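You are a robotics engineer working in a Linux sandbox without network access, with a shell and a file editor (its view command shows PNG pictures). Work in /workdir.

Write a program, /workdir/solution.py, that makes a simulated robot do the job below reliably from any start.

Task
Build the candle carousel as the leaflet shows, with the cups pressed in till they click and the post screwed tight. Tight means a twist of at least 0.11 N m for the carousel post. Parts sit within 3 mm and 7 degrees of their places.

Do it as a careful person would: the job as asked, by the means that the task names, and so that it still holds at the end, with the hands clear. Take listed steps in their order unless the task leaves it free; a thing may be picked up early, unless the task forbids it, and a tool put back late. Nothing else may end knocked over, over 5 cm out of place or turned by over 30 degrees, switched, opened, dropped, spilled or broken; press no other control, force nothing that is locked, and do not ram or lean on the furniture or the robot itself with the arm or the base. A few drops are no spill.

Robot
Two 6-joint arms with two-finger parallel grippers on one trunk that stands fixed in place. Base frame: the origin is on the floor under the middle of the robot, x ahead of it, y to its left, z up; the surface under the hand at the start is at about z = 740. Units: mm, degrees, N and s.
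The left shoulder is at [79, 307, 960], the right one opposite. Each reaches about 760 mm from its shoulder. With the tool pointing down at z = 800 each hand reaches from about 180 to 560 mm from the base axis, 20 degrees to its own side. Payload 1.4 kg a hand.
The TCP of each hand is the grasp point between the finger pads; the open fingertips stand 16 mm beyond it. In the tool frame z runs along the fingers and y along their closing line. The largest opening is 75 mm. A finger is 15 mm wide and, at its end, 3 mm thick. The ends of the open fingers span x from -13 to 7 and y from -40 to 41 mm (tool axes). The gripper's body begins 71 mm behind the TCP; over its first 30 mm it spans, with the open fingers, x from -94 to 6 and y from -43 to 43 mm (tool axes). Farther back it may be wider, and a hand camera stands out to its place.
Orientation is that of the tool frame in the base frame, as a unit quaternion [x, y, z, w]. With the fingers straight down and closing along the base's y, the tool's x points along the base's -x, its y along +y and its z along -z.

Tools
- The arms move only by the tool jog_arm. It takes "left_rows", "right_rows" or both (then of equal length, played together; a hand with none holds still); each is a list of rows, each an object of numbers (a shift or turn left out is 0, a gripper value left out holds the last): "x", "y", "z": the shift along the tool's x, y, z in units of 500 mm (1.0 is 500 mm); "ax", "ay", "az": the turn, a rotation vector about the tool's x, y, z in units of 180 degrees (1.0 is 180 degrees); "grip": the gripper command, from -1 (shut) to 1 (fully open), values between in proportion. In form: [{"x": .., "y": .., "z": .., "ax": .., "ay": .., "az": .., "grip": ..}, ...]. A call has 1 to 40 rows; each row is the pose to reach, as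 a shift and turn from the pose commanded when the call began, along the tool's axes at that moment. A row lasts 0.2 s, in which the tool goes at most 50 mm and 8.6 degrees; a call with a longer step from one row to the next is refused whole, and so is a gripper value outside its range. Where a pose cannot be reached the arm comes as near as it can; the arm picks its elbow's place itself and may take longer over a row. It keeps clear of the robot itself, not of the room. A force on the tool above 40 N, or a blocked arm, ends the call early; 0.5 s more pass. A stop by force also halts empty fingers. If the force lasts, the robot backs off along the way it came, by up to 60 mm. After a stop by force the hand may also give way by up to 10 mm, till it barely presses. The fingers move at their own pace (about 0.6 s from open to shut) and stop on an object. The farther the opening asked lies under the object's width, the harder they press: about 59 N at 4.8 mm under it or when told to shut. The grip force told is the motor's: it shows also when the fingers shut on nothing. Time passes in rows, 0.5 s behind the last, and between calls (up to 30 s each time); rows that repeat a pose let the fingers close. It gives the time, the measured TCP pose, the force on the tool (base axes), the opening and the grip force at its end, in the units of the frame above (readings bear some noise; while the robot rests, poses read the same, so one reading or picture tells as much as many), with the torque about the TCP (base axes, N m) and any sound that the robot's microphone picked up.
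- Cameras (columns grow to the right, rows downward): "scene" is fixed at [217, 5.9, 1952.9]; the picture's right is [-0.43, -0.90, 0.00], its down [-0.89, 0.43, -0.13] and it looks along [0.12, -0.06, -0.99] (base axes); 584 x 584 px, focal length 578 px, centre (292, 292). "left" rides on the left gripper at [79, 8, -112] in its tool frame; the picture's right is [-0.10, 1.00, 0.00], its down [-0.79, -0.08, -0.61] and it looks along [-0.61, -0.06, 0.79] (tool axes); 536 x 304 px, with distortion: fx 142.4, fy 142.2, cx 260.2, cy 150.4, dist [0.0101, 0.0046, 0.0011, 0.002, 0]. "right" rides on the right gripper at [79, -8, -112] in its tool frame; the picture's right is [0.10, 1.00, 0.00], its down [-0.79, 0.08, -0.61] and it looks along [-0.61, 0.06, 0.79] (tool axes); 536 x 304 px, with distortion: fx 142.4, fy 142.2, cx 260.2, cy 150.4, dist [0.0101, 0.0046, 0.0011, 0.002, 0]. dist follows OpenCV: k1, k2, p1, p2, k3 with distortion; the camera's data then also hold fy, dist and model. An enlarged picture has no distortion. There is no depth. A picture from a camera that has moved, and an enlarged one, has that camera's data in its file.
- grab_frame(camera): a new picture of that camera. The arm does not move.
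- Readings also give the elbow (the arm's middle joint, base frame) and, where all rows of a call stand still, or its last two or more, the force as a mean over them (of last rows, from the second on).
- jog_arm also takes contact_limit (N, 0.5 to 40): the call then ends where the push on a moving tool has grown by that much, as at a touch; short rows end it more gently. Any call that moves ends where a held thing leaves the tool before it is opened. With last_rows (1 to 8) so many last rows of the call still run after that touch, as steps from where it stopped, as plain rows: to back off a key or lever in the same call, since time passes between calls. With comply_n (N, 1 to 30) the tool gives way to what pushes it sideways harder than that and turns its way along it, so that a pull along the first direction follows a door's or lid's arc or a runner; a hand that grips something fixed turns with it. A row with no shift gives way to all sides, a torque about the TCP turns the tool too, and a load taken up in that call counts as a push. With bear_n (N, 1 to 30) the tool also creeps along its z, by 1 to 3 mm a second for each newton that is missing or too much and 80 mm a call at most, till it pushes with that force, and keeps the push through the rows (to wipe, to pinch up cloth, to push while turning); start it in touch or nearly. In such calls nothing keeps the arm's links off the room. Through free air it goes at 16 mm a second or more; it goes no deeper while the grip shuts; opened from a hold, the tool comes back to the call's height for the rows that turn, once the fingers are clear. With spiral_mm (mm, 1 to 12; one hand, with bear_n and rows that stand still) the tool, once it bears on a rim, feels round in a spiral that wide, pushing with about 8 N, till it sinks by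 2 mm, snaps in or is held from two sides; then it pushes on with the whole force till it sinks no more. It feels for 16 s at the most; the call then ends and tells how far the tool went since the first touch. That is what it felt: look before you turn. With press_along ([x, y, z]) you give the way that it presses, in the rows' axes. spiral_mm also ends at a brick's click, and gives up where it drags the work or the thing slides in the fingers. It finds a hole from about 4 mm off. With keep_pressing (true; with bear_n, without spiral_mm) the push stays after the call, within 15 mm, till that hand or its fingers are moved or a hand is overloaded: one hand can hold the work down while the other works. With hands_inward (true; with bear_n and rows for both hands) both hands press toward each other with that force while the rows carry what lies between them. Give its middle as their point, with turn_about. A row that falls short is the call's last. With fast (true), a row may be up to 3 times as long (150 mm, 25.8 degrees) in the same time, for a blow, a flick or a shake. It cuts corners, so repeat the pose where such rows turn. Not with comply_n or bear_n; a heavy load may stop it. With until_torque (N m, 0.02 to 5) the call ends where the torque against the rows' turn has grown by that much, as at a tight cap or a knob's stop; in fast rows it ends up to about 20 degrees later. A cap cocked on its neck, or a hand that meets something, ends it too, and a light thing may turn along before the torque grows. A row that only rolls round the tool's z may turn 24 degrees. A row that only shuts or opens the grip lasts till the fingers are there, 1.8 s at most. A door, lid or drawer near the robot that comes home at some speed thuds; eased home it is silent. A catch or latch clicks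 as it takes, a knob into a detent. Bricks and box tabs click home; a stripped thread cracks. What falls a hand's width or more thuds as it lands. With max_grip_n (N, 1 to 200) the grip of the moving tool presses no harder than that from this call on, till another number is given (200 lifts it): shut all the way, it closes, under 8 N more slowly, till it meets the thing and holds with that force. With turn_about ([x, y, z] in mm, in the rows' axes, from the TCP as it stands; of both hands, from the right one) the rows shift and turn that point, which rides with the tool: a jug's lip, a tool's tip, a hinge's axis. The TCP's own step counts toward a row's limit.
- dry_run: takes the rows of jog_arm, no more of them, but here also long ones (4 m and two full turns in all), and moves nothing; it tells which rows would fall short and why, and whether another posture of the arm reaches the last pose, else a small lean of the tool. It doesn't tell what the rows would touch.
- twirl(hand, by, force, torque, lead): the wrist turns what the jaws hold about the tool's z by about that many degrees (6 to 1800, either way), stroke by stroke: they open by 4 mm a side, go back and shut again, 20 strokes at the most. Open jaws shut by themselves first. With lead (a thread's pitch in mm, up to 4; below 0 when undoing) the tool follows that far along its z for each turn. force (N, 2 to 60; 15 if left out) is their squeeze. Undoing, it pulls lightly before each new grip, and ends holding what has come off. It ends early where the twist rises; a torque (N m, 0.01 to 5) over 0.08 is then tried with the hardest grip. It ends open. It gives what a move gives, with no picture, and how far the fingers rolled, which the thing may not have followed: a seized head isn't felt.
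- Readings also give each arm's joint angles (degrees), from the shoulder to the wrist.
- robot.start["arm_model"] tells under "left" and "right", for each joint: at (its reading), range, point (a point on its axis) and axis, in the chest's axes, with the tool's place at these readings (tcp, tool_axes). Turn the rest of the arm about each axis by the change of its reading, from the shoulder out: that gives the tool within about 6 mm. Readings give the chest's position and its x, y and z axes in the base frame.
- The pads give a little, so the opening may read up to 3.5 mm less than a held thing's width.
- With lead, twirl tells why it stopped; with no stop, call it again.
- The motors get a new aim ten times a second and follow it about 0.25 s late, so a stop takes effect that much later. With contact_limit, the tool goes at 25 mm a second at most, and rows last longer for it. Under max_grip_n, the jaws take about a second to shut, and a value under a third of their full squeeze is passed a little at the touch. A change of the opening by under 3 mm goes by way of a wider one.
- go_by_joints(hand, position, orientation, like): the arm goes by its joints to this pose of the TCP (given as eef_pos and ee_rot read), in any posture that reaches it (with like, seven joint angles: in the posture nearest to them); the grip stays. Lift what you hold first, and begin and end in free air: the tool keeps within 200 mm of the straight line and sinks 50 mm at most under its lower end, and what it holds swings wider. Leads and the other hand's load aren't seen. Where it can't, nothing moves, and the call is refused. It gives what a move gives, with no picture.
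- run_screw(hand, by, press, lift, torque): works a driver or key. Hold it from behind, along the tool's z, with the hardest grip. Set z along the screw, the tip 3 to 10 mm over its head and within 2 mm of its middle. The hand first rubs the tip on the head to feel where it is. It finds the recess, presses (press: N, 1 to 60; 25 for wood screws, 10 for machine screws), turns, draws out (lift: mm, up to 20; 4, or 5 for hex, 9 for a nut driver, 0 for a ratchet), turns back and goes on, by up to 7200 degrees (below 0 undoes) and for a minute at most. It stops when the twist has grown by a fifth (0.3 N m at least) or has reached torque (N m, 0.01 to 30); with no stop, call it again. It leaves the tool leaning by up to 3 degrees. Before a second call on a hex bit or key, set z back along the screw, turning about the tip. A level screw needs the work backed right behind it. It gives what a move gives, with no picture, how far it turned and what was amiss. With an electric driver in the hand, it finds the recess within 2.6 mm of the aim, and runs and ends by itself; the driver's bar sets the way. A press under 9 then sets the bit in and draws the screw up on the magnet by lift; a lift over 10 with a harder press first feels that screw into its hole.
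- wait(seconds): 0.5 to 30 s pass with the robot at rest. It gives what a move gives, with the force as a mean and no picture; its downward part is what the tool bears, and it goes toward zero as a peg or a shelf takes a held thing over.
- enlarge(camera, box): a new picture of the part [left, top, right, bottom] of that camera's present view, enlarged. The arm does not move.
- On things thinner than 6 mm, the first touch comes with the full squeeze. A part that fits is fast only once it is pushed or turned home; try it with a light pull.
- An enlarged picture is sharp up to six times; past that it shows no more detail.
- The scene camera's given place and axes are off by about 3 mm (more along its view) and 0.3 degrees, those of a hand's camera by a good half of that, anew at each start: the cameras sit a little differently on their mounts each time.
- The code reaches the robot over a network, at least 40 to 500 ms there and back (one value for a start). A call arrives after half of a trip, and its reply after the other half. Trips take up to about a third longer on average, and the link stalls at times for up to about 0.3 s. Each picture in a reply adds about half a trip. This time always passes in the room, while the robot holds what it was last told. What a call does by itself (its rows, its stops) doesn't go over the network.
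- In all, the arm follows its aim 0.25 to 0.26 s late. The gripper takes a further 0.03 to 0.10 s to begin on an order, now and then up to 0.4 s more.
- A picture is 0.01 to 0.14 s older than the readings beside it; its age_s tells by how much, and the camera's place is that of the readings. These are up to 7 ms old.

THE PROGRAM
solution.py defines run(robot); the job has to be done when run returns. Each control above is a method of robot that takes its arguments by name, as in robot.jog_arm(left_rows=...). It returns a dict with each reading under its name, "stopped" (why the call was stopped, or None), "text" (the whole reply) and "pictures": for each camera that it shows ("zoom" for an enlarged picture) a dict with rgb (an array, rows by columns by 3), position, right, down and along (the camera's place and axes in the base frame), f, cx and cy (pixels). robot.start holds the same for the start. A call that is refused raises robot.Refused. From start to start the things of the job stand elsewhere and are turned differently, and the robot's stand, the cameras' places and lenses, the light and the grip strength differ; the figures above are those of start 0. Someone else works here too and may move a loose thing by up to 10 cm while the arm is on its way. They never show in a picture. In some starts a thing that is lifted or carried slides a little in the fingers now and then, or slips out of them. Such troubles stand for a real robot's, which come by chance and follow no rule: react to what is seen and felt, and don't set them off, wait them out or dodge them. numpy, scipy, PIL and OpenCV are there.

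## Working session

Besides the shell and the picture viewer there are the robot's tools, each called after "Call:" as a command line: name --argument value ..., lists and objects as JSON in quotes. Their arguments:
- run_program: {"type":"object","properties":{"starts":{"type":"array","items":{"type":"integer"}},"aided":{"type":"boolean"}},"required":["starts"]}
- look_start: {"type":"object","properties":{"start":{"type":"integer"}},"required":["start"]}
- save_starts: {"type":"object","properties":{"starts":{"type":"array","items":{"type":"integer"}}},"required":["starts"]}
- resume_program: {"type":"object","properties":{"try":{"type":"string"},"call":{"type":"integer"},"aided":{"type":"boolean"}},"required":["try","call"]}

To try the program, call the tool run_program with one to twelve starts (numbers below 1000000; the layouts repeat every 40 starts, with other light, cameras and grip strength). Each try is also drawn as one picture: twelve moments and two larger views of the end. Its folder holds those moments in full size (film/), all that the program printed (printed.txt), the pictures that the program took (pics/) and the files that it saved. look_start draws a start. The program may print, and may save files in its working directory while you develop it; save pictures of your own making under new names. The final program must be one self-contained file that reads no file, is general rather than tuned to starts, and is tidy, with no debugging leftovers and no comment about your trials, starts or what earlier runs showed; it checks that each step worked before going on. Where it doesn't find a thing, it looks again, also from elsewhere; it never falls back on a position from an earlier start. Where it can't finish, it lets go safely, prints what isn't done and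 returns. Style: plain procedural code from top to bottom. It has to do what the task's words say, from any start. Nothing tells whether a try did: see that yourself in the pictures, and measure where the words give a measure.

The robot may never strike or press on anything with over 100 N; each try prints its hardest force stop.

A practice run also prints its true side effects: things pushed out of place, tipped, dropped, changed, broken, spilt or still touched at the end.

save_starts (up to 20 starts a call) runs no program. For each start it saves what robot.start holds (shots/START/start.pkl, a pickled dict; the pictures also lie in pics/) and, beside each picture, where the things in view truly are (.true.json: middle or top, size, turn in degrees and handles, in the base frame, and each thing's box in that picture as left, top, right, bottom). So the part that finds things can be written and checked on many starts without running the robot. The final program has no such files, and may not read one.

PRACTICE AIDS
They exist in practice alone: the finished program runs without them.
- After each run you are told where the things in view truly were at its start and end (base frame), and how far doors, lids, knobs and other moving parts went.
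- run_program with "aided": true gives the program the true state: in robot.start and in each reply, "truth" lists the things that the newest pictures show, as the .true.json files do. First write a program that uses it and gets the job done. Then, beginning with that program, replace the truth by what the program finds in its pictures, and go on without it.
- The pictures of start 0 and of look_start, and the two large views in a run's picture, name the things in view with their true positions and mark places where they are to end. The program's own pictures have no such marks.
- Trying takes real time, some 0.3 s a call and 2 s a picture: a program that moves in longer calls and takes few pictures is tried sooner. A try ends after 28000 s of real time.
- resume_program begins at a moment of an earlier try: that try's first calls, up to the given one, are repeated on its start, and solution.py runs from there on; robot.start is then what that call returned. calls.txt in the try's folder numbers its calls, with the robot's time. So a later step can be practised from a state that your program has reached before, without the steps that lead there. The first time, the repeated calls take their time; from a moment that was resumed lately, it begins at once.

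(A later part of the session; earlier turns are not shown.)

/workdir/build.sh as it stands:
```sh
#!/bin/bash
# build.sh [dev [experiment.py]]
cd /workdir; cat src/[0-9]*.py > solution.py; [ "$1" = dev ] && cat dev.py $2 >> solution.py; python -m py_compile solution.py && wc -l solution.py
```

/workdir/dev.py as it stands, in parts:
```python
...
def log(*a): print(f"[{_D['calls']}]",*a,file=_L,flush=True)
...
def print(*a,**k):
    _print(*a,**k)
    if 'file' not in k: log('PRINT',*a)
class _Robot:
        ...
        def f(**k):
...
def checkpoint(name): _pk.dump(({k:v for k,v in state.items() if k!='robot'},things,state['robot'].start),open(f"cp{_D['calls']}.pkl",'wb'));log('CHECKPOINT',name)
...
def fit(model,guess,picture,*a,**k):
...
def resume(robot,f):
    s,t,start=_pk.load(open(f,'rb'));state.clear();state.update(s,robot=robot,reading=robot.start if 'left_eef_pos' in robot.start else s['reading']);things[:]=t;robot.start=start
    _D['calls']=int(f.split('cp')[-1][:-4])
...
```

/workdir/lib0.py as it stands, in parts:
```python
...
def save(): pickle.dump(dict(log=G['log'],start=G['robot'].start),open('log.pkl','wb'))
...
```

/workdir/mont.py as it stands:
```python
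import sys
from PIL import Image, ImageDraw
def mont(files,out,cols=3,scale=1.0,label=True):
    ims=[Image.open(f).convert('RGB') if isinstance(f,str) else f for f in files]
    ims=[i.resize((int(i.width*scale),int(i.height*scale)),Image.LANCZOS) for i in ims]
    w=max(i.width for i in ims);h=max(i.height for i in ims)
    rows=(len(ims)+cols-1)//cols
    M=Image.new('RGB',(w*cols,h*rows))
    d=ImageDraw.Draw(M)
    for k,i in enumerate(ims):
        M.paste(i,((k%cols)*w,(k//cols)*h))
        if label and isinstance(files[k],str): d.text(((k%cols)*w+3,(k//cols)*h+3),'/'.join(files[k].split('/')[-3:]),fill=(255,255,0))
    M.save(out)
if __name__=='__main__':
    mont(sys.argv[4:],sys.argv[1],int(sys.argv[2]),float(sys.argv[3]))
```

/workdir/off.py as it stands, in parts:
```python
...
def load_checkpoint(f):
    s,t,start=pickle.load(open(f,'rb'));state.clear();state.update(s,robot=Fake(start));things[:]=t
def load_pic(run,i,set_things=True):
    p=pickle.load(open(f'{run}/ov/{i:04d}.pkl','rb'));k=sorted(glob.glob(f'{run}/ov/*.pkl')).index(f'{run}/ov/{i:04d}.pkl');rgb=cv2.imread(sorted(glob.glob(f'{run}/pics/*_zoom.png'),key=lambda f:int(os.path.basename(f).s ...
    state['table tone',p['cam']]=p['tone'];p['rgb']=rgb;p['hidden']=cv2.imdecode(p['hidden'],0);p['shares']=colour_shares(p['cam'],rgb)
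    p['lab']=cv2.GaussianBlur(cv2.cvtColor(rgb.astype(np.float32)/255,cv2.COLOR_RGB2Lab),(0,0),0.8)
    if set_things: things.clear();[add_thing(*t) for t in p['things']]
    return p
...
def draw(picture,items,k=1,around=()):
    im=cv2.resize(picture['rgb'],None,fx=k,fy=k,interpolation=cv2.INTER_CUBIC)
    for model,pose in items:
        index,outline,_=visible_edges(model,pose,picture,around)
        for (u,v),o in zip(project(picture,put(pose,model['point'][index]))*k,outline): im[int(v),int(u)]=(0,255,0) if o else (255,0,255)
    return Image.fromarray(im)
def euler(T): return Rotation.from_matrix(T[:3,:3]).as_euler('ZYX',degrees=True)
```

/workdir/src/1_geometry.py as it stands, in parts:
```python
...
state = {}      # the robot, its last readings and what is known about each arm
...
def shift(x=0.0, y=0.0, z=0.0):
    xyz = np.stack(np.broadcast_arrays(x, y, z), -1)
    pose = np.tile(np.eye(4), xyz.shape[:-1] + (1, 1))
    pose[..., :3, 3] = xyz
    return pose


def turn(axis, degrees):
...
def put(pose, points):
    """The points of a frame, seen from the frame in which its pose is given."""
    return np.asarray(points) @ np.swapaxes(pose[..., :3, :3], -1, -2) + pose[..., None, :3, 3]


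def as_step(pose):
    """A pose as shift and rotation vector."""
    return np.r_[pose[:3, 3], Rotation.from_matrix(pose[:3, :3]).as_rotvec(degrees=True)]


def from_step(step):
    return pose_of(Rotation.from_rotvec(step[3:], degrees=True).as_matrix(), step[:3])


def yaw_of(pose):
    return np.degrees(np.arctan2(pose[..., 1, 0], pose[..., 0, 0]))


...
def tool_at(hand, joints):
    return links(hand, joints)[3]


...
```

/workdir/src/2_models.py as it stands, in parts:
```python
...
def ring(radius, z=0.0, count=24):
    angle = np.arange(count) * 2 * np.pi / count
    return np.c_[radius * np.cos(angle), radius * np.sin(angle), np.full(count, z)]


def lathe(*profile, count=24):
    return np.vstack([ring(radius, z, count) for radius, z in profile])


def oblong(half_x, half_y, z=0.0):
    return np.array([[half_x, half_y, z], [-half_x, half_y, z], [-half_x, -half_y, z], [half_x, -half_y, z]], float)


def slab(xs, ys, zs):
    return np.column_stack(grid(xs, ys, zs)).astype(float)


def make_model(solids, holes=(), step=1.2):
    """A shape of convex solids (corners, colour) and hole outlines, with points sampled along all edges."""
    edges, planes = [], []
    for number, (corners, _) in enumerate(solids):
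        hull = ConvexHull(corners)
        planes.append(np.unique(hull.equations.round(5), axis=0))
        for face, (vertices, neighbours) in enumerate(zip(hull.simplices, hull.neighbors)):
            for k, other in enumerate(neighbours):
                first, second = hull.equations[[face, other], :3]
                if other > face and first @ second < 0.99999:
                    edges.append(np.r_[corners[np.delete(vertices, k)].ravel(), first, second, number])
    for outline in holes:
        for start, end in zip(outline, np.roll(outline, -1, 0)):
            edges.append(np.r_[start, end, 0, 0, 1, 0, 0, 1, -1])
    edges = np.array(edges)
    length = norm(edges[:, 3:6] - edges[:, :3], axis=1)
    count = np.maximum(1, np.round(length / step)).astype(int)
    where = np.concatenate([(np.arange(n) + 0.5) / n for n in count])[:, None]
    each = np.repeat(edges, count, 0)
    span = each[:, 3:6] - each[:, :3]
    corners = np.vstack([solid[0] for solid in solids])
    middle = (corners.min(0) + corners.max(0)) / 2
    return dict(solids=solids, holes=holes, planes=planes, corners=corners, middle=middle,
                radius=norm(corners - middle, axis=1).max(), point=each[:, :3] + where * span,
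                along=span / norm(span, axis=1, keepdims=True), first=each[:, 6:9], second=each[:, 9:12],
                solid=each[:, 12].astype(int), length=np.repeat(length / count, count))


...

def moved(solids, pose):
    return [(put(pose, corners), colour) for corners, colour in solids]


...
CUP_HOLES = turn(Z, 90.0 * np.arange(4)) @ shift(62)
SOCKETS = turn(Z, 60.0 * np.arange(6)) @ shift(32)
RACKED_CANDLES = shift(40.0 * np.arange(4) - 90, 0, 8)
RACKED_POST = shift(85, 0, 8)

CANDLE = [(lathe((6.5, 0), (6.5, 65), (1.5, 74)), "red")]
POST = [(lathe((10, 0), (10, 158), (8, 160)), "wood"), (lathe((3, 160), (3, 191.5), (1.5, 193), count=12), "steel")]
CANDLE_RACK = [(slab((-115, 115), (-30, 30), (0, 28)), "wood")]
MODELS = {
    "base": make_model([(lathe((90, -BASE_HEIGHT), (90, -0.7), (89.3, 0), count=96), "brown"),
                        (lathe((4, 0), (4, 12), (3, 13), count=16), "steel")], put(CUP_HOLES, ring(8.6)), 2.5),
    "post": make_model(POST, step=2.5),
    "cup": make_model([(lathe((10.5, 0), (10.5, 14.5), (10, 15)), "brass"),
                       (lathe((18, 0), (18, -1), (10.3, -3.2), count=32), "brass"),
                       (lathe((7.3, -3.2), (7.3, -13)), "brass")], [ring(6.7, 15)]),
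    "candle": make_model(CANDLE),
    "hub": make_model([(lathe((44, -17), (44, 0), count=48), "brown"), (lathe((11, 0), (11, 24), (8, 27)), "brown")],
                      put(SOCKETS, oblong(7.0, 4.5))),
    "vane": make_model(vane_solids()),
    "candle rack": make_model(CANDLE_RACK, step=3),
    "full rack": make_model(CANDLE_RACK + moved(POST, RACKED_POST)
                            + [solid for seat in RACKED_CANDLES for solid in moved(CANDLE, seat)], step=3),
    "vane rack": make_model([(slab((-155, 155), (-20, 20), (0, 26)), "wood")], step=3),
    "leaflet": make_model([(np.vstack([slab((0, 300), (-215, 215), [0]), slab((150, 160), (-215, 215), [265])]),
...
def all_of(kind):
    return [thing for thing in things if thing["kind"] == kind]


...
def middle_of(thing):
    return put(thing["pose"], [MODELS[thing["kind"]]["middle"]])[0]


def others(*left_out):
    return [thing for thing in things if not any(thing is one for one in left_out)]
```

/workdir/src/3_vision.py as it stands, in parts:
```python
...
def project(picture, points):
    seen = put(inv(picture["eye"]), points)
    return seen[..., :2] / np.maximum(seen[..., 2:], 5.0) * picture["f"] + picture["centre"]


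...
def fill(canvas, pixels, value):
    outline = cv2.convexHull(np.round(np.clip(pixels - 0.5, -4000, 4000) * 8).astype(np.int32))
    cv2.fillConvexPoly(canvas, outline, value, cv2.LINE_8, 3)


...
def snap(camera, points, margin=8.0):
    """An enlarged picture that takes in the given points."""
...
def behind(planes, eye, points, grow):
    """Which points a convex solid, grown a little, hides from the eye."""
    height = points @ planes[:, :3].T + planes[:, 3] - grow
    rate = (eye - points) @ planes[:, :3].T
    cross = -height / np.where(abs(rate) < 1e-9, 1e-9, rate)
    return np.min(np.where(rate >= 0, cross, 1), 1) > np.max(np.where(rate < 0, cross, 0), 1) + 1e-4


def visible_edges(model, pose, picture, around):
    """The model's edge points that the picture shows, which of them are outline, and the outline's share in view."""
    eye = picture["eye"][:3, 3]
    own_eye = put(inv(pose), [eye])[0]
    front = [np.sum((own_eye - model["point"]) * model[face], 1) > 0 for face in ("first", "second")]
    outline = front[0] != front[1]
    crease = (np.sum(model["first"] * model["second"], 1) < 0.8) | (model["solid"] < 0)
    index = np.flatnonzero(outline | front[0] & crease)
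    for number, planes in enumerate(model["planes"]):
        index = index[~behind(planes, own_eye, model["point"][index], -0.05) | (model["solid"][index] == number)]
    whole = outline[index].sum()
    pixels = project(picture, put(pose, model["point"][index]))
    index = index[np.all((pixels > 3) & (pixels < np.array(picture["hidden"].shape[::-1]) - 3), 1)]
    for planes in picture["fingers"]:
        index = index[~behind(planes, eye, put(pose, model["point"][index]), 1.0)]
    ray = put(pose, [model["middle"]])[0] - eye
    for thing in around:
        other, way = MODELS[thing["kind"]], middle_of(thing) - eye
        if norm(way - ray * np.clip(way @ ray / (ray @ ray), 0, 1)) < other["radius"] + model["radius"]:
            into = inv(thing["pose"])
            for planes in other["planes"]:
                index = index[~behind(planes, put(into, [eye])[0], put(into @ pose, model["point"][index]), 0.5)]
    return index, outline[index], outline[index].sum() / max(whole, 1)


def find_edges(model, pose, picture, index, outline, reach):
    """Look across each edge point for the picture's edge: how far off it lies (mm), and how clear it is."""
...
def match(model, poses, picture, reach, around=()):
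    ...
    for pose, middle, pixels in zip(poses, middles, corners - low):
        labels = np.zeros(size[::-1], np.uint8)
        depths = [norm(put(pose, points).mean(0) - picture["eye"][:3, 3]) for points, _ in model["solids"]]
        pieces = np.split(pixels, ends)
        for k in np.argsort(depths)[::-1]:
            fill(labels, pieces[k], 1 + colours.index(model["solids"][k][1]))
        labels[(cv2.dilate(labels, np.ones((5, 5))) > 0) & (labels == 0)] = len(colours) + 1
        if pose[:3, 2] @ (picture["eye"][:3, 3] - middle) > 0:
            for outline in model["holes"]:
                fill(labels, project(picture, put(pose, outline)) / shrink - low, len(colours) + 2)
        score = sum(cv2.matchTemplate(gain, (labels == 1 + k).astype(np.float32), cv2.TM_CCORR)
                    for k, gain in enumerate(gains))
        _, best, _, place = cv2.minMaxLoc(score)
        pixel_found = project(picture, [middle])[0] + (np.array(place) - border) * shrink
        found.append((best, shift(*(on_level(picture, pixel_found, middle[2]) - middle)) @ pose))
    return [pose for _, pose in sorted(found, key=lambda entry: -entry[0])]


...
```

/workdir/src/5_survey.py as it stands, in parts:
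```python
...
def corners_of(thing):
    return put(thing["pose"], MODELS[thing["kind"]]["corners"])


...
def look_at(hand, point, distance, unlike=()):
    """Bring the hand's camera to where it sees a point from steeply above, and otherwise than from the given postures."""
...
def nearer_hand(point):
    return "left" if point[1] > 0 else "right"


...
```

View /workdir/v/a.png

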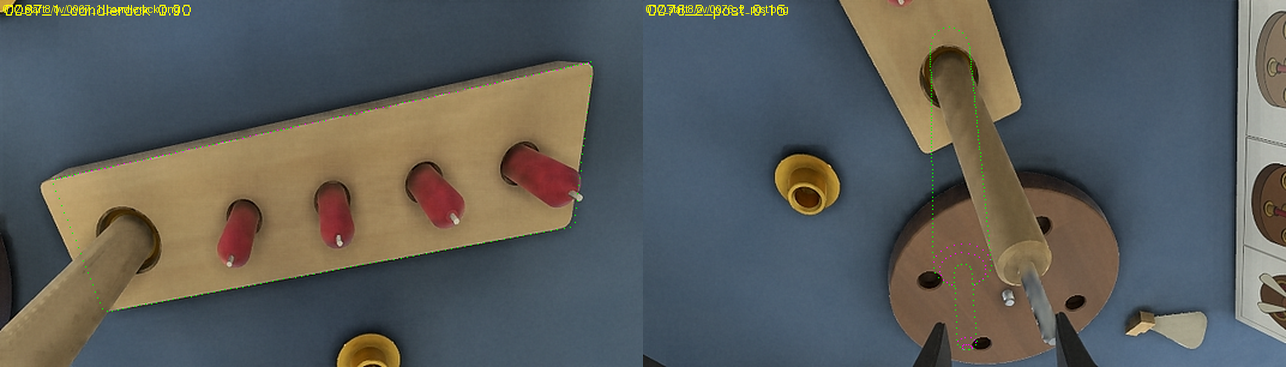

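```bash
cd /workdir && cat > shape.py <<'E'
"""dev: fit shape parameters to several pictures. items: list of (picture, pose, around)"""
from off import *
from scipy.spatial import cKDTree
def shape_fit(build,params,items,spread,rounds=4,reach=(6,4,3,2.5),sig=3.0,creases=True,verbose=True):
    names=list(params);p0=np.array([params[n] for n in names],float);p=p0.copy()
    poses=[it[1] for it in items];n=len(p)
    for rnd in range(rounds):
        M=build(**dict(zip(names,p)));meas=[]
        for (pic,_,ar),pose in zip(items,poses):
            idx,out,_=visible_edges(M,pose,pic,ar)
            pts,ac,off,cl=find_edges(M,pose,pic,idx,out,reach[min(rnd,len(reach)-1)])
            k=(cl>0.15)&(out|(M['solid'][idx]<0)|creases)
            meas.append((project(pic,(pts+ac*off[:,None])[k]),cl[k],M['point'][idx][k],M['along'][idx][k],M['solid'][idx][k]))
        # derivative of the shape along each edge's normal, by nearest parallel edge sample
        def moved_pts(M2,pt,al,so):
            t=cKDTree(np.c_[M2['point'],M2['solid']*50,abs(M2['along'])*6]);_,j=t.query(np.c_[pt,so*50,abs(al)*6])
            d=M2['point'][j]-pt;a=M2['along'][j];return d-a*np.sum(d*a,1)[:,None]
        D=[]
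        for i in range(n):
            q=p.copy();q[i]+=0.05;M2=build(**dict(zip(names,q)))
            D.append([moved_pts(M2,m[2],m[3],m[4])/0.05 for m in meas])
        def res(v,raw=False):
            r=[];pr=[(p+v[:n]-p0)/sig]
            for k,((pic,g,_),m) in enumerate(zip(items,meas)):
                T=poses[k]@from_step(v[n+6*k:n+6*k+6]);pt=m[2]+sum(D[i][k]*v[i] for i in range(n))
                a=project(pic,put(T,pt));b=project(pic,put(T,pt+m[3]*.1))-a;b/=norm(b,axis=1,keepdims=True)+1e-12
                e=(m[0]-a)[:,0]*b[:,1]-(m[0]-a)[:,1]*b[:,0];r.append(e if raw else e*np.sqrt(m[1])/0.5)
                pr.append(np.r_[(T-g)[:3,3],as_step(T@inv(g))[3:]]/spread*3)
            return r if raw else np.concatenate(r+pr)
        s=least_squares(res,np.zeros(n+6*len(items)),loss='cauchy',f_scale=1.5,max_nfev=15);v=s.x
        rr=res(v,True);p=p+v[:n];poses=[poses[k]@from_step(v[n+6*k:n+6*k+6]) for k in range(len(items))]
    sd=np.sqrt(np.diag(np.linalg.pinv(s.jac.T@s.jac)))[:n]*3
    print(' '.join(f'{a}={b:.2f}({c:.2f})' for a,b,c in zip(names,p,sd)))
    if verbose:
        for it,T,r in zip(items,poses,rr): print('   ',it[0]['id'],'n',len(r),'med px %.2f'%np.median(abs(r)),T[:3,3],euler(T))
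    return build(**dict(zip(names,p))),poses
def recal(p):
    """redo a picture's camera pose with the current calibration"""
    h=p['cam'];tool=tool_at(h,p['joints']+state[h]['offsets']);ch=tool@inv(p['tool'])
    p['tool']=tool;p['eye']=ch@p['eye'];p['fingers']=[np.c_[e[:,:3]@ch[:3,:3].T,e[:,3]-(e[:,:3]@ch[:3,:3].T)@ch[:3,3]] for e in p['fingers']];return p
def show(M,items,poses,f='v/a.png',k=1,cols=2):
    fs=[]
    for i,(it,T) in enumerate(zip(items,poses)):
        fs.append(f'/tmp/s{i}.png');draw(it[0],[(M,T)],k,it[2]).save(fs[-1])
    os.system(f'python mont.py {f} {cols} 1 '+' '.join(fs))
E
cat > e1b.py <<'E'
def experiment(robot):
    resume(robot,'/workdir/runs/011_start8/cp65.pkl')
    for kind,n,d in (('candle rack',4,230),('post',3,170),('cup',3,130),('vane rack',3,260),('hub',3,150),('vane',3,140)):
        t=all_of(kind)[0];seen=[]
        for k in range(n):
            m=middle_of(t);hand=nearer_hand(m)
            seen.append(look_at(hand,m,d,seen));snap(hand,corners_of(t),12);log('PIC',kind)
    checkpoint('x')
E
./build.sh dev e1b.py
```

```text
1285 solution.py
```

Call:
resume_program --try "011_start8" --call 65

```text
start 8: the program ran to its end; ended at 261 s after 45 calls; force stops 0; side effects: none; picture: runs/013_start8/film.png
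truly, at the start (base frame, mm): carousel base middle [448.0, -1.0, 756.0], turned -89.0 degrees; small red candle middle [488.0, 333.0, 788.0], turned -92.0 degrees; small red candle middle [486.0, 293.0, 788.0], turned -92.0 degrees; small red candle middle [484.0, 253.0, 788.0], turned -92.0 degrees; small red candle middle [482.0, 213.0, 788.0], turned -92.0 degrees; rotor hub middle [269.0, -196.0, 762.0], turned 163.0 degrees; rotor vane middle [352.0, -408.0, 750.0], turned -64.0 degrees; rotor vane middle [440.0, -196.0, 763.0], turned -160.0 degrees; rotor vane middle [563.0, -145.0, 750.0], turned -43.0 degrees; rotor vane middle [539.0, -334.0, 750.0], turned -127.0 degrees; rotor vane middle [551.0, -410.0, 750.0], turned -4.0 degrees; rotor vane middle [280.0, -77.0, 750.0], turned 67.0 degrees; candle cup middle [388.0, 279.0, 754.0], turned -83.0 degrees; candle cup middle [376.0, 140.0, 754.0], turned 111.0 degrees; candle cup middle [429.0, 482.0, 754.0], turned 28.0 degrees; candle cup middle [576.0, 258.0, 754.0], turned 88.0 degrees
truly, at the end (base frame, mm): carousel base middle [448.0, -1.0, 756.0], turned -89.0 degrees; small red candle middle [488.0, 333.0, 788.0], turned -92.0 degrees; small red candle middle [486.0, 293.0, 788.0], turned -92.0 degrees; small red candle middle [482.0, 213.0, 788.0], turned -92.0 degrees; rotor hub middle [269.0, -196.0, 762.0], turned 163.0 degrees; rotor vane middle [352.0, -408.0, 750.0], turned -64.0 degrees; rotor vane middle [440.0, -196.0, 763.0], turned -160.0 degrees; rotor vane middle [563.0, -145.0, 750.0], turned -43.0 degrees; rotor vane middle [539.0, -334.0, 750.0], turned -127.0 degrees; rotor vane middle [551.0, -410.0, 750.0], turned -4.0 degrees; rotor vane middle [280.0, -77.0, 750.0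], turned 67.0 degrees; candle cup middle [388.0, 279.0, 754.0], turned -83.0 degrees; candle cup middle [376.0, 140.0, 754.0], turned 111.0 degrees; candle cup middle [429.0, 482.0, 754.0], turned 28.0 degrees; candle cup middle [576.0, 258.0, 754.0], turned 88.0 degrees; carousel post middle [480.0, 158.0, 845.0], turned -92.0 degrees
```

```bash
cd /workdir && grep PIC runs/013_start8/dev.txt | tr '\n' ' '; ls runs/013_start8/pics | grep png | tr '\n' ' '; python mont.py v/a.png 3 0.8 $(ls runs/013_start8/pics/*zoom.png | tail -19)
```

```text
[68] PIC candle rack [71] PIC candle rack [73] PIC candle rack [75] PIC candle rack [77] PIC post [80] PIC post [82] PIC post [84] PIC cup [86] PIC cup [89] PIC cup [92] PIC vane rack [94] PIC vane rack [97] PIC vane rack [99] PIC hub [101] PIC hub [103] PIC hub [105] PIC vane [107] PIC vane [110] PIC vane 085_zoom.png 089_zoom.png 093_zoom.png 095_zoom.png 098_zoom.png 100_zoom.png 104_zoom.png 106_zoom.png 109_zoom.png 111_zoom.png 115_zoom.png 118_zoom.png 121_zoom.png 124_zoom.png 127_zoom.png 129_zoom.png 131_zoom.png 134_zoom.png 136_zoom.png 140_zoom.png 
```

View /workdir/v/a.png

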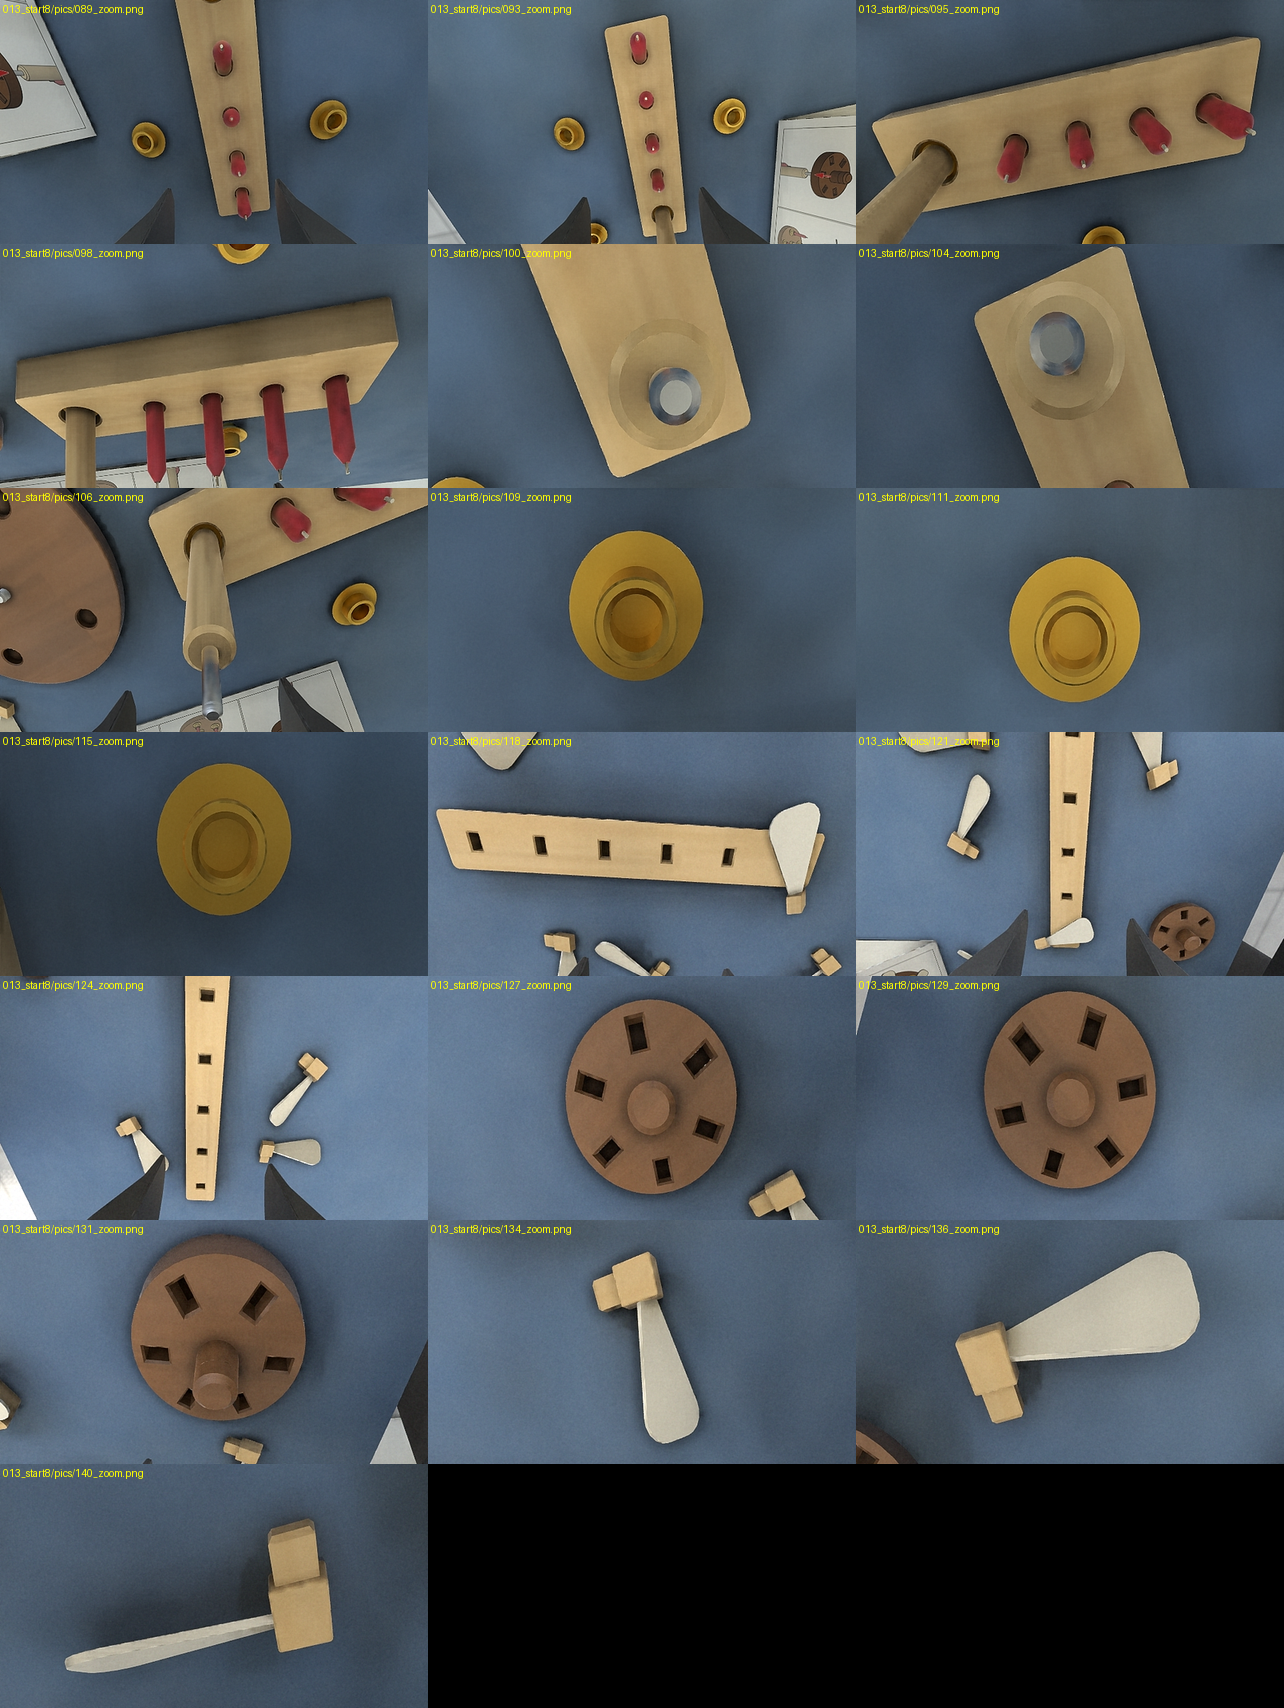

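```bash
cd /workdir && python - <<'E'
s=open('off.py').read()
s=s.replace("k=sorted(glob.glob(f'{run}/ov/*.pkl')).index(f'{run}/ov/{i:04d}.pkl');","L=sorted(glob.glob(f'{run}/ov/*.pkl'));k=L.index(f'{run}/ov/{i:04d}.pkl')-len(L);")
open('off.py','w').write(s)
E
cat > x2.py <<'E'
from shape import *
run='runs/013_start8'
load_checkpoint(run+'/cp110.pkl')
rack=all_of('candle rack')[0]
def rbox(x0,x1,w,h,r):
    a=np.radians([0,30,60,90]);pts=[]
    for sx,x in((-1,x0),(1,x1)):
        for sy in(-1,1): pts+=[(x-sx*r+sx*r*np.cos(t),sy*(w-r+r*np.sin(t)),z) for t in a for z in(0,h)]
    return np.array(pts)
def build(x0,x1,w,h,rc,rp,xp,zc,zp,cr):
    seats=shift(40.*np.arange(4)-90,0,zc);c=[(lathe((cr,0),(cr,65),(1.5,74)),'red')]
    return make_model([(rbox(x0,x1,w,h,3),'wood')]+moved(POST,shift(xp,0,zp))+[s for T in seats for s in moved(c,T)],[ring(rc,h)+[x,0,0] for x in 40.*np.arange(4)-90]+[ring(rp,h)+[xp,0,0]],1.5)
g=shift(*rack['pose'][:2,3],740)@turn(Z,yaw_of(rack['pose']))
items=[]
for i in (68,71,73,75,82):
    p=load_pic(run,i,False);T,q=fit(MODELS['full rack'],g,p,(10,10,.3,.1,.1,3),10);print(i,q,T[:3,3],euler(T));items.append((p,T,()))
M,poses=shape_fit(build,dict(x0=-115,x1=115,w=30,h=28,rc=8,rp=14,xp=85,zc=8,zp=8,cr=6.5),items,np.array([5,5,1.5,.4,.4,2]),6,(10,8,5,4,3,3))
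show(M,items,poses)
E
python x2.py
```

```text
68 0.86878838204028 [477.39 240.54 738.03] [-92.86  -0.05  -0.09]
71 0.9036334181073157 [478.85 240.99 738.13] [-93.13  -0.14  -0.11]
73 0.9172993690583322 [479.02 242.23 737.07] [-92.9    0.05  -0.07]
75 0.8035791722218553 [479.56 239.92 736.66] [-92.95   0.34  -0.18]
82 0.8552111194238857 [480.53 240.38 738.26] [-93.06   0.    -0.03]
x0=-114.67(0.13) x1=114.68(0.18) w=29.83(0.04) h=27.46(0.10) rc=8.09(0.06) rp=14.79(0.08) xp=84.99(0.12) zc=8.08(0.17) zp=7.28(0.59) cr=6.25(0.03)
    68 n 741 med px 0.13 [477.33 241.2  738.05] [-92.86   0.    -0.24]
    71 n 966 med px 0.15 [478.81 241.11 738.35] [-93.14   0.06  -0.21]
    73 n 1175 med px 0.14 [478.88 242.23 738.08] [-92.88   0.11  -0.19]
    75 n 1103 med px 0.19 [479.44 240.04 736.99] [-92.74   0.5    0.17]
    82 n 746 med px 0.19 [480.87 240.2  738.44] [-93.12  -0.04   0.  ]
```

View /workdir/v/a.png

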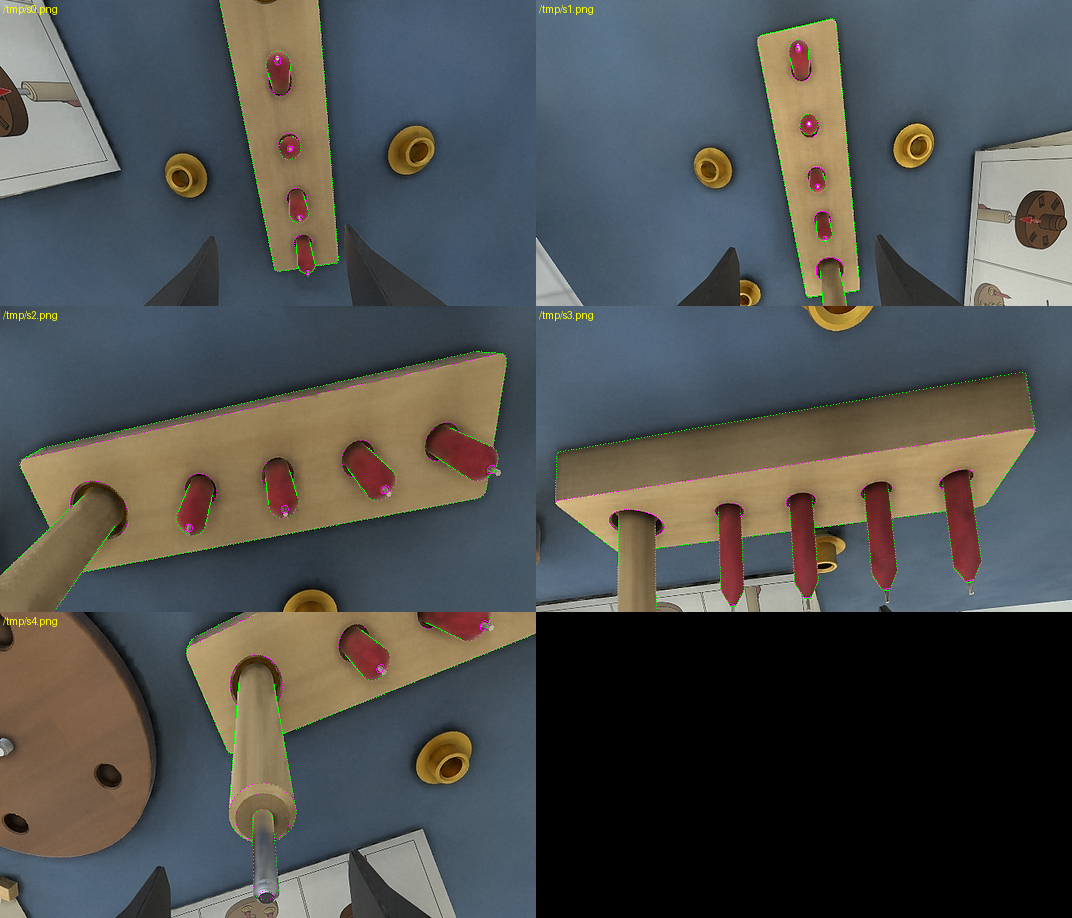

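```bash
cd /workdir && cat > x2.py <<'E'
from shape import *
run='runs/013_start8'
load_checkpoint(run+'/cp110.pkl')
def level(t,z): return shift(*t['pose'][:2,3],z)@turn(Z,yaw_of(t['pose']))
def its(kind,ids,z,M=None,r=8):
    t=all_of(kind)[0];out=[]
    for i in ids:
        p=load_pic(run,i,False);T,q=fit(M or MODELS[kind],level(t,z),p,(10,10,.5,.1,.1,3),r,others(t));print(kind,i,'%.2f'%q,T[:3,3]);out.append((p,T,others(t)))
    return out
items=its('vane rack',(92,94,97),740)
def build(l,w,h,s,a,b): return make_model([(slab((-l,l),(-w,w),(0,h)),'wood')],[oblong(a,b,h)+[s*(k-2.5),0,0] for k in range(6)],1.5)
M,poses=shape_fit(build,dict(l=155,w=20,h=26,s=52,a=4.7,b=7.2),items,np.array([5,5,1.5,.4,.4,2]),6,(10,8,5,4,3,3));show(M,items,poses,'/tmp/a1.png',cols=3)
items=its('cup',(84,86,89),753)
def build(R,r,h,rb): return make_model([(lathe((r,0),(r,h-.5),(r-.5,h)),'brass'),(lathe((R,0),(R,-1),(10.3,-3.2),count=32),'brass'),(lathe((7.3,-3.2),(7.3,-13)),'brass')],[ring(rb,h)])
M,poses=shape_fit(build,dict(R=18,r=10.5,h=15,rb=6.7),items,np.array([5,5,1.5,.4,.4,2]),4);show(M,items,poses,'/tmp/a2.png',cols=3)
items=its('hub',(99,101,103),757)
def build(R,d,k,H,s,a,b): return make_model([(lathe((R,-d),(R,0),count=48),'brown'),(lathe((k,0),(k,H-3),(k-3,H)),'brown')],put(turn(Z,60.*np.arange(6))@shift(s),oblong(a,b)))
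M,poses=shape_fit(build,dict(R=44,d=17,k=11,H=27,s=32,a=7,b=4.5),items,np.array([5,5,1.5,.4,.4,2]),4);show(M,items,poses,'/tmp/a3.png',cols=3)
print([ (t['name'],t['size']) for t in json.load(open('shots/8/pics/000_scene.true.json'))['things']][::3])
E
python x2.py; python mont.py v/a.png 1 1 /tmp/a[123].png
```

```text
vane rack 92 0.87 [ 422.63 -330.7   739.05]
vane rack 94 0.85 [ 422.77 -329.83  739.36]
vane rack 97 0.98 [ 423.11 -331.64  739.47]
l=148.16(6.31) w=20.08(0.86) h=24.42(10.38) s=49.83(2.12) a=3.90(0.19) b=6.06(0.28)
    92 n 733 med px 0.18 [ 422.45 -337.93  739.55] [87.23  0.26 -0.4 ]
    94 n 371 med px 0.10 [ 422.43 -337.22  739.06] [87.34  0.01  0.01]
    97 n 471 med px 0.09 [ 422.69 -339.45  739.35] [87.06  0.08  0.01]
cup 84 0.81 [382.68 277.87 751.29]
cup 86 0.86 [384.   275.34 751.1 ]
cup 89 0.77 [381.61 276.59 751.03]
R=17.84(0.09) r=10.41(0.06) h=15.89(0.51) rb=6.38(0.11)
    84 n 268 med px 0.17 [382.54 277.9  751.29] [-1.96  0.02  0.26]
    86 n 262 med px 0.13 [384.   275.45 751.21] [-0.    0.09 -0.03]
    89 n 219 med px 0.13 [381.54 276.61 750.92] [-0.69  0.31  0.39]
hub 99 0.86 [ 258.25 -200.25  756.39]
hub 101 0.84 [ 259.16 -201.23  755.88]
hub 103 0.85 [ 259.55 -199.17  755.6 ]
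R=43.97(0.22) d=16.70(0.33) k=11.05(0.07) H=26.96(0.25) s=32.01(0.16) a=7.43(0.06) b=4.29(0.05)
    99 n 551 med px 0.15 [ 258.3  -200.25  756.42] [104.11  -0.16   0.42]
    101 n 553 med px 0.16 [ 259.21 -201.24  755.92] [103.72  -0.     0.44]
    103 n 699 med px 0.20 [ 259.55 -199.24  755.56] [103.53  -0.3    0.06]
[('carousel base', [180.0, 180.0, 33.0]), ('small red candle', [13.0, 13.0, 81.0]), ('rotor vane', [80.0, 32.0, 35.0]), ('rotor vane', [80.0, 32.0, 35.0]), ('candle cup', [36.0, 36.0, 28.0]), ('candle cup', [36.0, 36.0, 28.0])]
```

View /workdir/v/a.png

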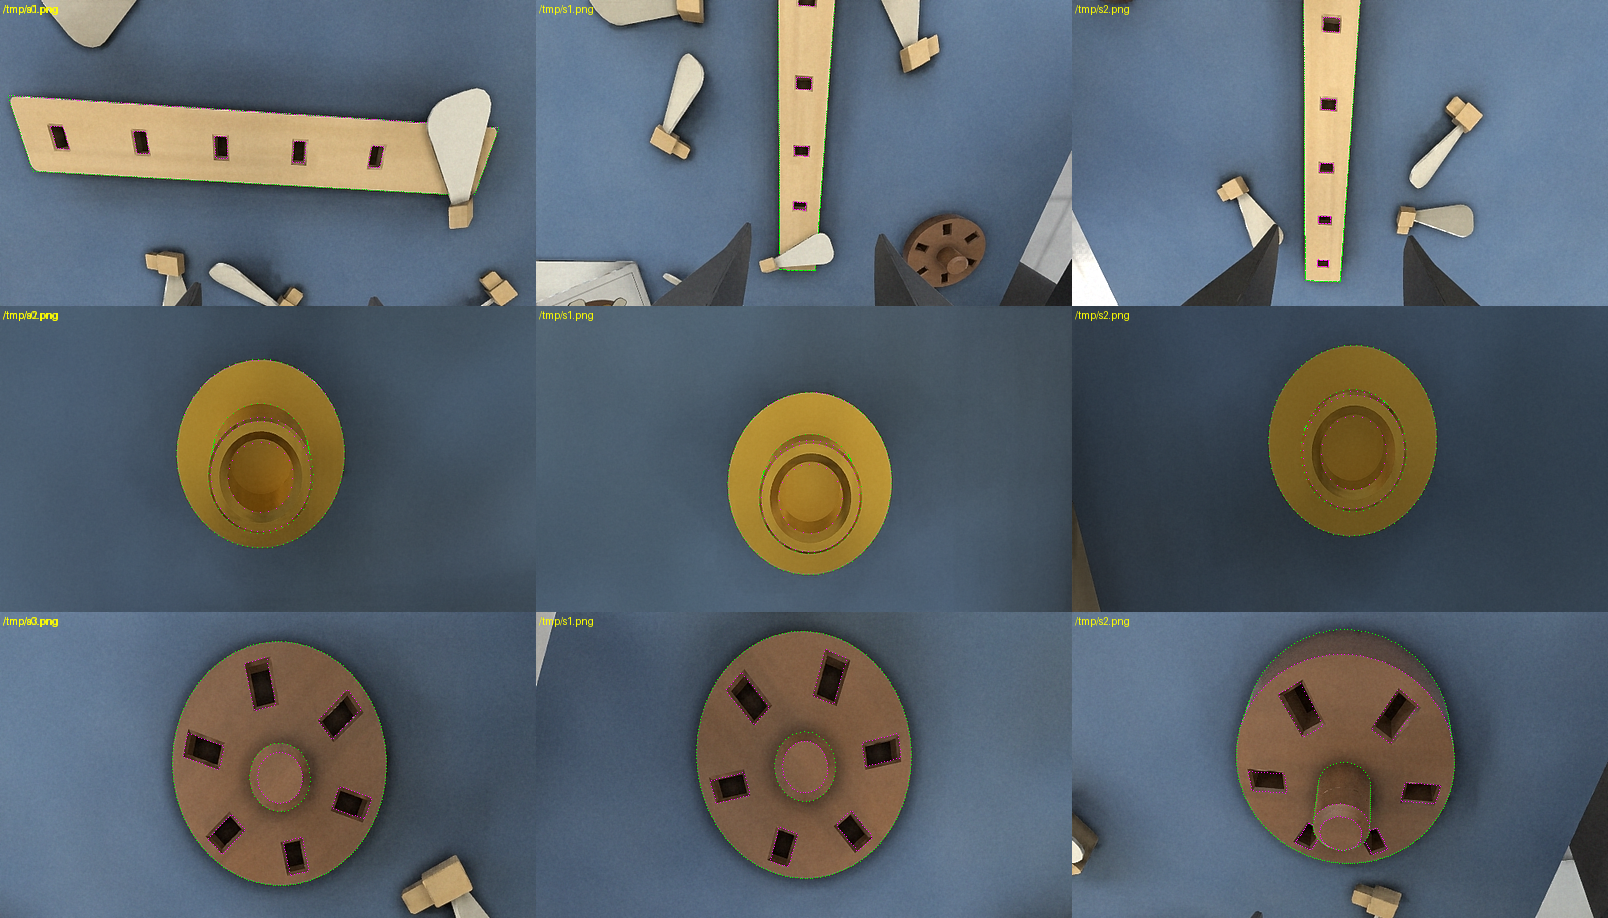

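```bash
cd /workdir && python - <<'E'
def sub(f,a,b,n=1):
    s=open(f).read(); assert s.count(a)>=1,(f,a); open(f,'w').write(s.replace(a,b))
m='src/2_models.py'
sub(m,'''    """A shape of convex solids (corners, colour) and hole outlines, with points sampled along all edges."""''','''    """A shape of convex solids (corners, colour) and holes in the first one, with points sampled along all edges.

    A hole is its outline on top and, if it is chamfered, the outline below the chamfer.
    """''')
sub(m,'''    for outline in holes:
        for start, end in zip(outline, np.roll(outline, -1, 0)):
            edges.append(np.r_[start, end, 0, 0, 1, 0, 0, 1, -1])
''','''    for hole in holes:
        for outline in hole:
            for start, end, top in zip(outline, np.roll(outline, -1, 0), hole[0]):
                facing = np.array([0, 0, 1.0]) if np.all(start == top) else np.cross(top - start, end - start)
                edges.append(np.r_[start, end, np.tile(facing / norm(facing), 2), -1])
''')
sub(m,'''def moved(solids, pose):''','''def holes_at(seats, *outlines):
    return [[put(seat, outline) for outline in outlines] for seat in seats]


def moved(solids, pose):''')
sub(m,'put(CUP_HOLES, ring(8.6)), 2.5)','\n                       holes_at(CUP_HOLES, ring(9.2), ring(7.6, -1.8)), 2.0)')
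sub(m,'"steel")], \n','"steel")],\n')
sub(m,'[ring(6.7, 15)]),','[[ring(8.3, 15), ring(6.5, 13)]]),')
sub(m,'put(SOCKETS, oblong(7.0, 4.5))','holes_at(SOCKETS, oblong(7.45, 4.95), oblong(6.2, 3.7, -1.5))')
sub(m,'''CANDLE_RACK = [(slab((-115, 115), (-30, 30), (0, 28)), "wood")]
''','''CANDLE_RACK = [(slab((-114.6, 114.6), (-29.8, 29.8), (0, 27.6)), "wood")]
RACK_HOLES = holes_at(RACKED_CANDLES, ring(8.1, 19.6)) + holes_at([RACKED_POST], ring(14.8, 19.6))
''')
sub(m,'make_model(CANDLE_RACK, step=3)','make_model(CANDLE_RACK, RACK_HOLES, 3)')
sub(m,'for solid in moved(CANDLE, seat)], step=3)','for solid in moved(CANDLE, seat)], RACK_HOLES, 3)')
sub(m,'''make_model([(slab((-155, 155), (-20, 20), (0, 26)), "wood")], step=3)''','''make_model([(slab((-149.6, 149.6), (-19.8, 19.8), (0, 25.6)), "wood")],
                            holes_at(shift(50.0 * np.arange(6) - 125, 0, 25.6), oblong(4.2, 6.6)), 3)''')
sub(m,'lathe((6.5, 0), (6.5, 65), (1.5, 74))','lathe((6.25, 0), (6.25, 65), (1.5, 74))')
v='src/3_vision.py'
sub(v,'''        index = index[~behind(planes, own_eye, model["point"][index], -0.05) | (model["solid"][index] == number)]''','''        own = np.maximum(model["solid"][index], 0) == number
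        index = index[own | ~behind(planes, own_eye, model["point"][index], -0.05)]''')
sub(v,'''            for outline in model["holes"]:
                fill(labels, project(picture, put(pose, outline))''','''            for hole in model["holes"]:
                fill(labels, project(picture, put(pose, hole[-1]))''')
E
cat > x2.py <<'E'
from shape import *
run='runs/013_start8'
load_checkpoint(run+'/cp110.pkl')
def level(t,z): return shift(*t['pose'][:2,3],z)@turn(Z,yaw_of(t['pose']))
def its(kind,ids,z,M=None,r=8):
    t=all_of(kind)[0];out=[]
    for i in ids:
        p=load_pic(run,i,False);T,q=fit(M or MODELS[kind],level(t,z),p,(10,10,.5,.1,.1,3),r,others(t));print(kind,i,'%.2f'%q,T[:3,3]);out.append((p,T,others(t)))
    return out
items=its('cup',(84,86,89),753)
def build(R,r,h,ro,rb,d): return make_model([(lathe((r,0),(r,h-.5),(r-.5,h)),'brass'),(lathe((R,0),(R,-1),(10.3,-3.2),count=32),'brass'),(lathe((7.3,-3.2),(7.3,-13)),'brass')],[[ring(ro,h),ring(rb,h-d)]])
M,poses=shape_fit(build,dict(R=18,r=10.5,h=15,ro=8.3,rb=6.5,d=2),items,np.array([5,5,1.5,.4,.4,2]),4,(3,2.5));show(M,items,poses,'/tmp/a2.png',cols=3)
items=its('hub',(99,101,103),757)
def build(R,k,H,s,a,b,a2,b2,c): return make_model([(lathe((R,-17),(R,0),count=48),'brown'),(lathe((k,0),(k,H-3),(k-3,H)),'brown')],holes_at(turn(Z,60.*np.arange(6))@shift(s),oblong(a,b),oblong(a2,b2,-c)))
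M,poses=shape_fit(build,dict(R=44,k=11,H=27,s=32,a=7.45,b=4.95,a2=6.2,b2=3.7,c=1.5),items,np.array([5,5,1.5,.4,.4,2]),4,(2.5,2));show(M,items,poses,'/tmp/a3.png',cols=3)
run='runs/011_start8';ids=[int(f[-8:-4]) for f in sorted(glob.glob(run+'/ov/*.pkl'))][-6:]
items=its('base',ids,760)
def build(R,H,s,a,b,c,sr,sh): return make_model([(lathe((R,-H),(R,-.7),(R-.7,0),count=96),'brown'),(lathe((sr,0),(sr,sh-1),(sr-1,sh),count=16),'steel')],holes_at(turn(Z,90.*np.arange(4))@shift(s),ring(a),ring(b,-c)),1.5)
M,poses=shape_fit(build,dict(R=90,H=20,s=62,a=9.2,b=7.6,c=1.8,sr=4,sh=13),items,np.array([5,5,1.5,.4,.4,2]),4,(2.5,2));show(M,items[::2],poses[::2],'/tmp/a1.png',cols=3)
E
python x2.py; python mont.py v/a.png 1 1 /tmp/a[123].png
```

```text
cup 84 0.76 [382.68 277.85 751.78]
cup 86 0.89 [384.01 275.32 751.1 ]
cup 89 0.77 [381.61 276.65 751.11]
R=17.82(0.09) r=10.40(0.06) h=15.89(0.51) ro=8.19(0.06) rb=6.65(0.27) d=1.83(1.62)
    84 n 302 med px 0.14 [382.5  277.91 751.51] [-1.71  0.03  0.27]
    86 n 310 med px 0.12 [384.   275.47 751.39] [-0.29  0.1  -0.04]
    89 n 254 med px 0.11 [381.54 276.59 751.1 ] [-1.06  0.35  0.38]
hub 99 0.96 [ 258.25 -200.24  756.33]
hub 101 0.95 [ 259.17 -201.25  755.85]
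hub 103 0.88 [ 259.54 -199.16  755.62]
R=44.02(0.22) k=11.06(0.07) H=26.86(0.24) s=32.01(0.16) a=7.46(0.06) b=4.95(0.04) a2=6.24(0.05) b2=3.62(0.04) c=1.30(0.14)
    99 n 745 med px 0.11 [ 258.28 -200.25  756.17] [102.85  -0.17   0.42]
    101 n 741 med px 0.14 [ 259.21 -201.25  755.71] [102.51  -0.01   0.45]
    103 n 852 med px 0.18 [ 259.57 -199.12  755.47] [102.77  -0.26   0.1 ]
base 52 0.78 [438.22  -8.41 759.97]
base 55 0.74 [443.9   -5.82 761.28]
base 57 0.79 [443.87  -3.   761.49]
base 60 0.80 [439.05  -6.98 760.69]
base 63 0.73 [442.57  -6.34 762.26]
base 65 0.76 [445.65  -6.16 761.24]
R=90.26(0.32) H=19.24(0.12) s=62.08(0.23) a=8.63(0.07) b=8.51(0.10) c=1.20(0.12) sr=3.37(0.12) sh=12.27(0.16)
    52 n 1000 med px 0.27 [439.12  -8.57 759.86] [46.08  0.74  1.2 ]
    55 n 988 med px 0.35 [444.29  -6.24 761.08] [45.68 -0.03  0.84]
    57 n 947 med px 0.45 [443.69  -3.02 761.39] [45.27 -0.15 -0.19]
    60 n 997 med px 0.30 [439.39  -6.91 760.53] [45.21  0.4   0.29]
    63 n 974 med px 0.36 [442.83  -6.33 761.96] [45.25  0.16  0.33]
    65 n 950 med px 0.44 [446.01  -6.27 761.11] [45.92  0.33 -0.21]
```

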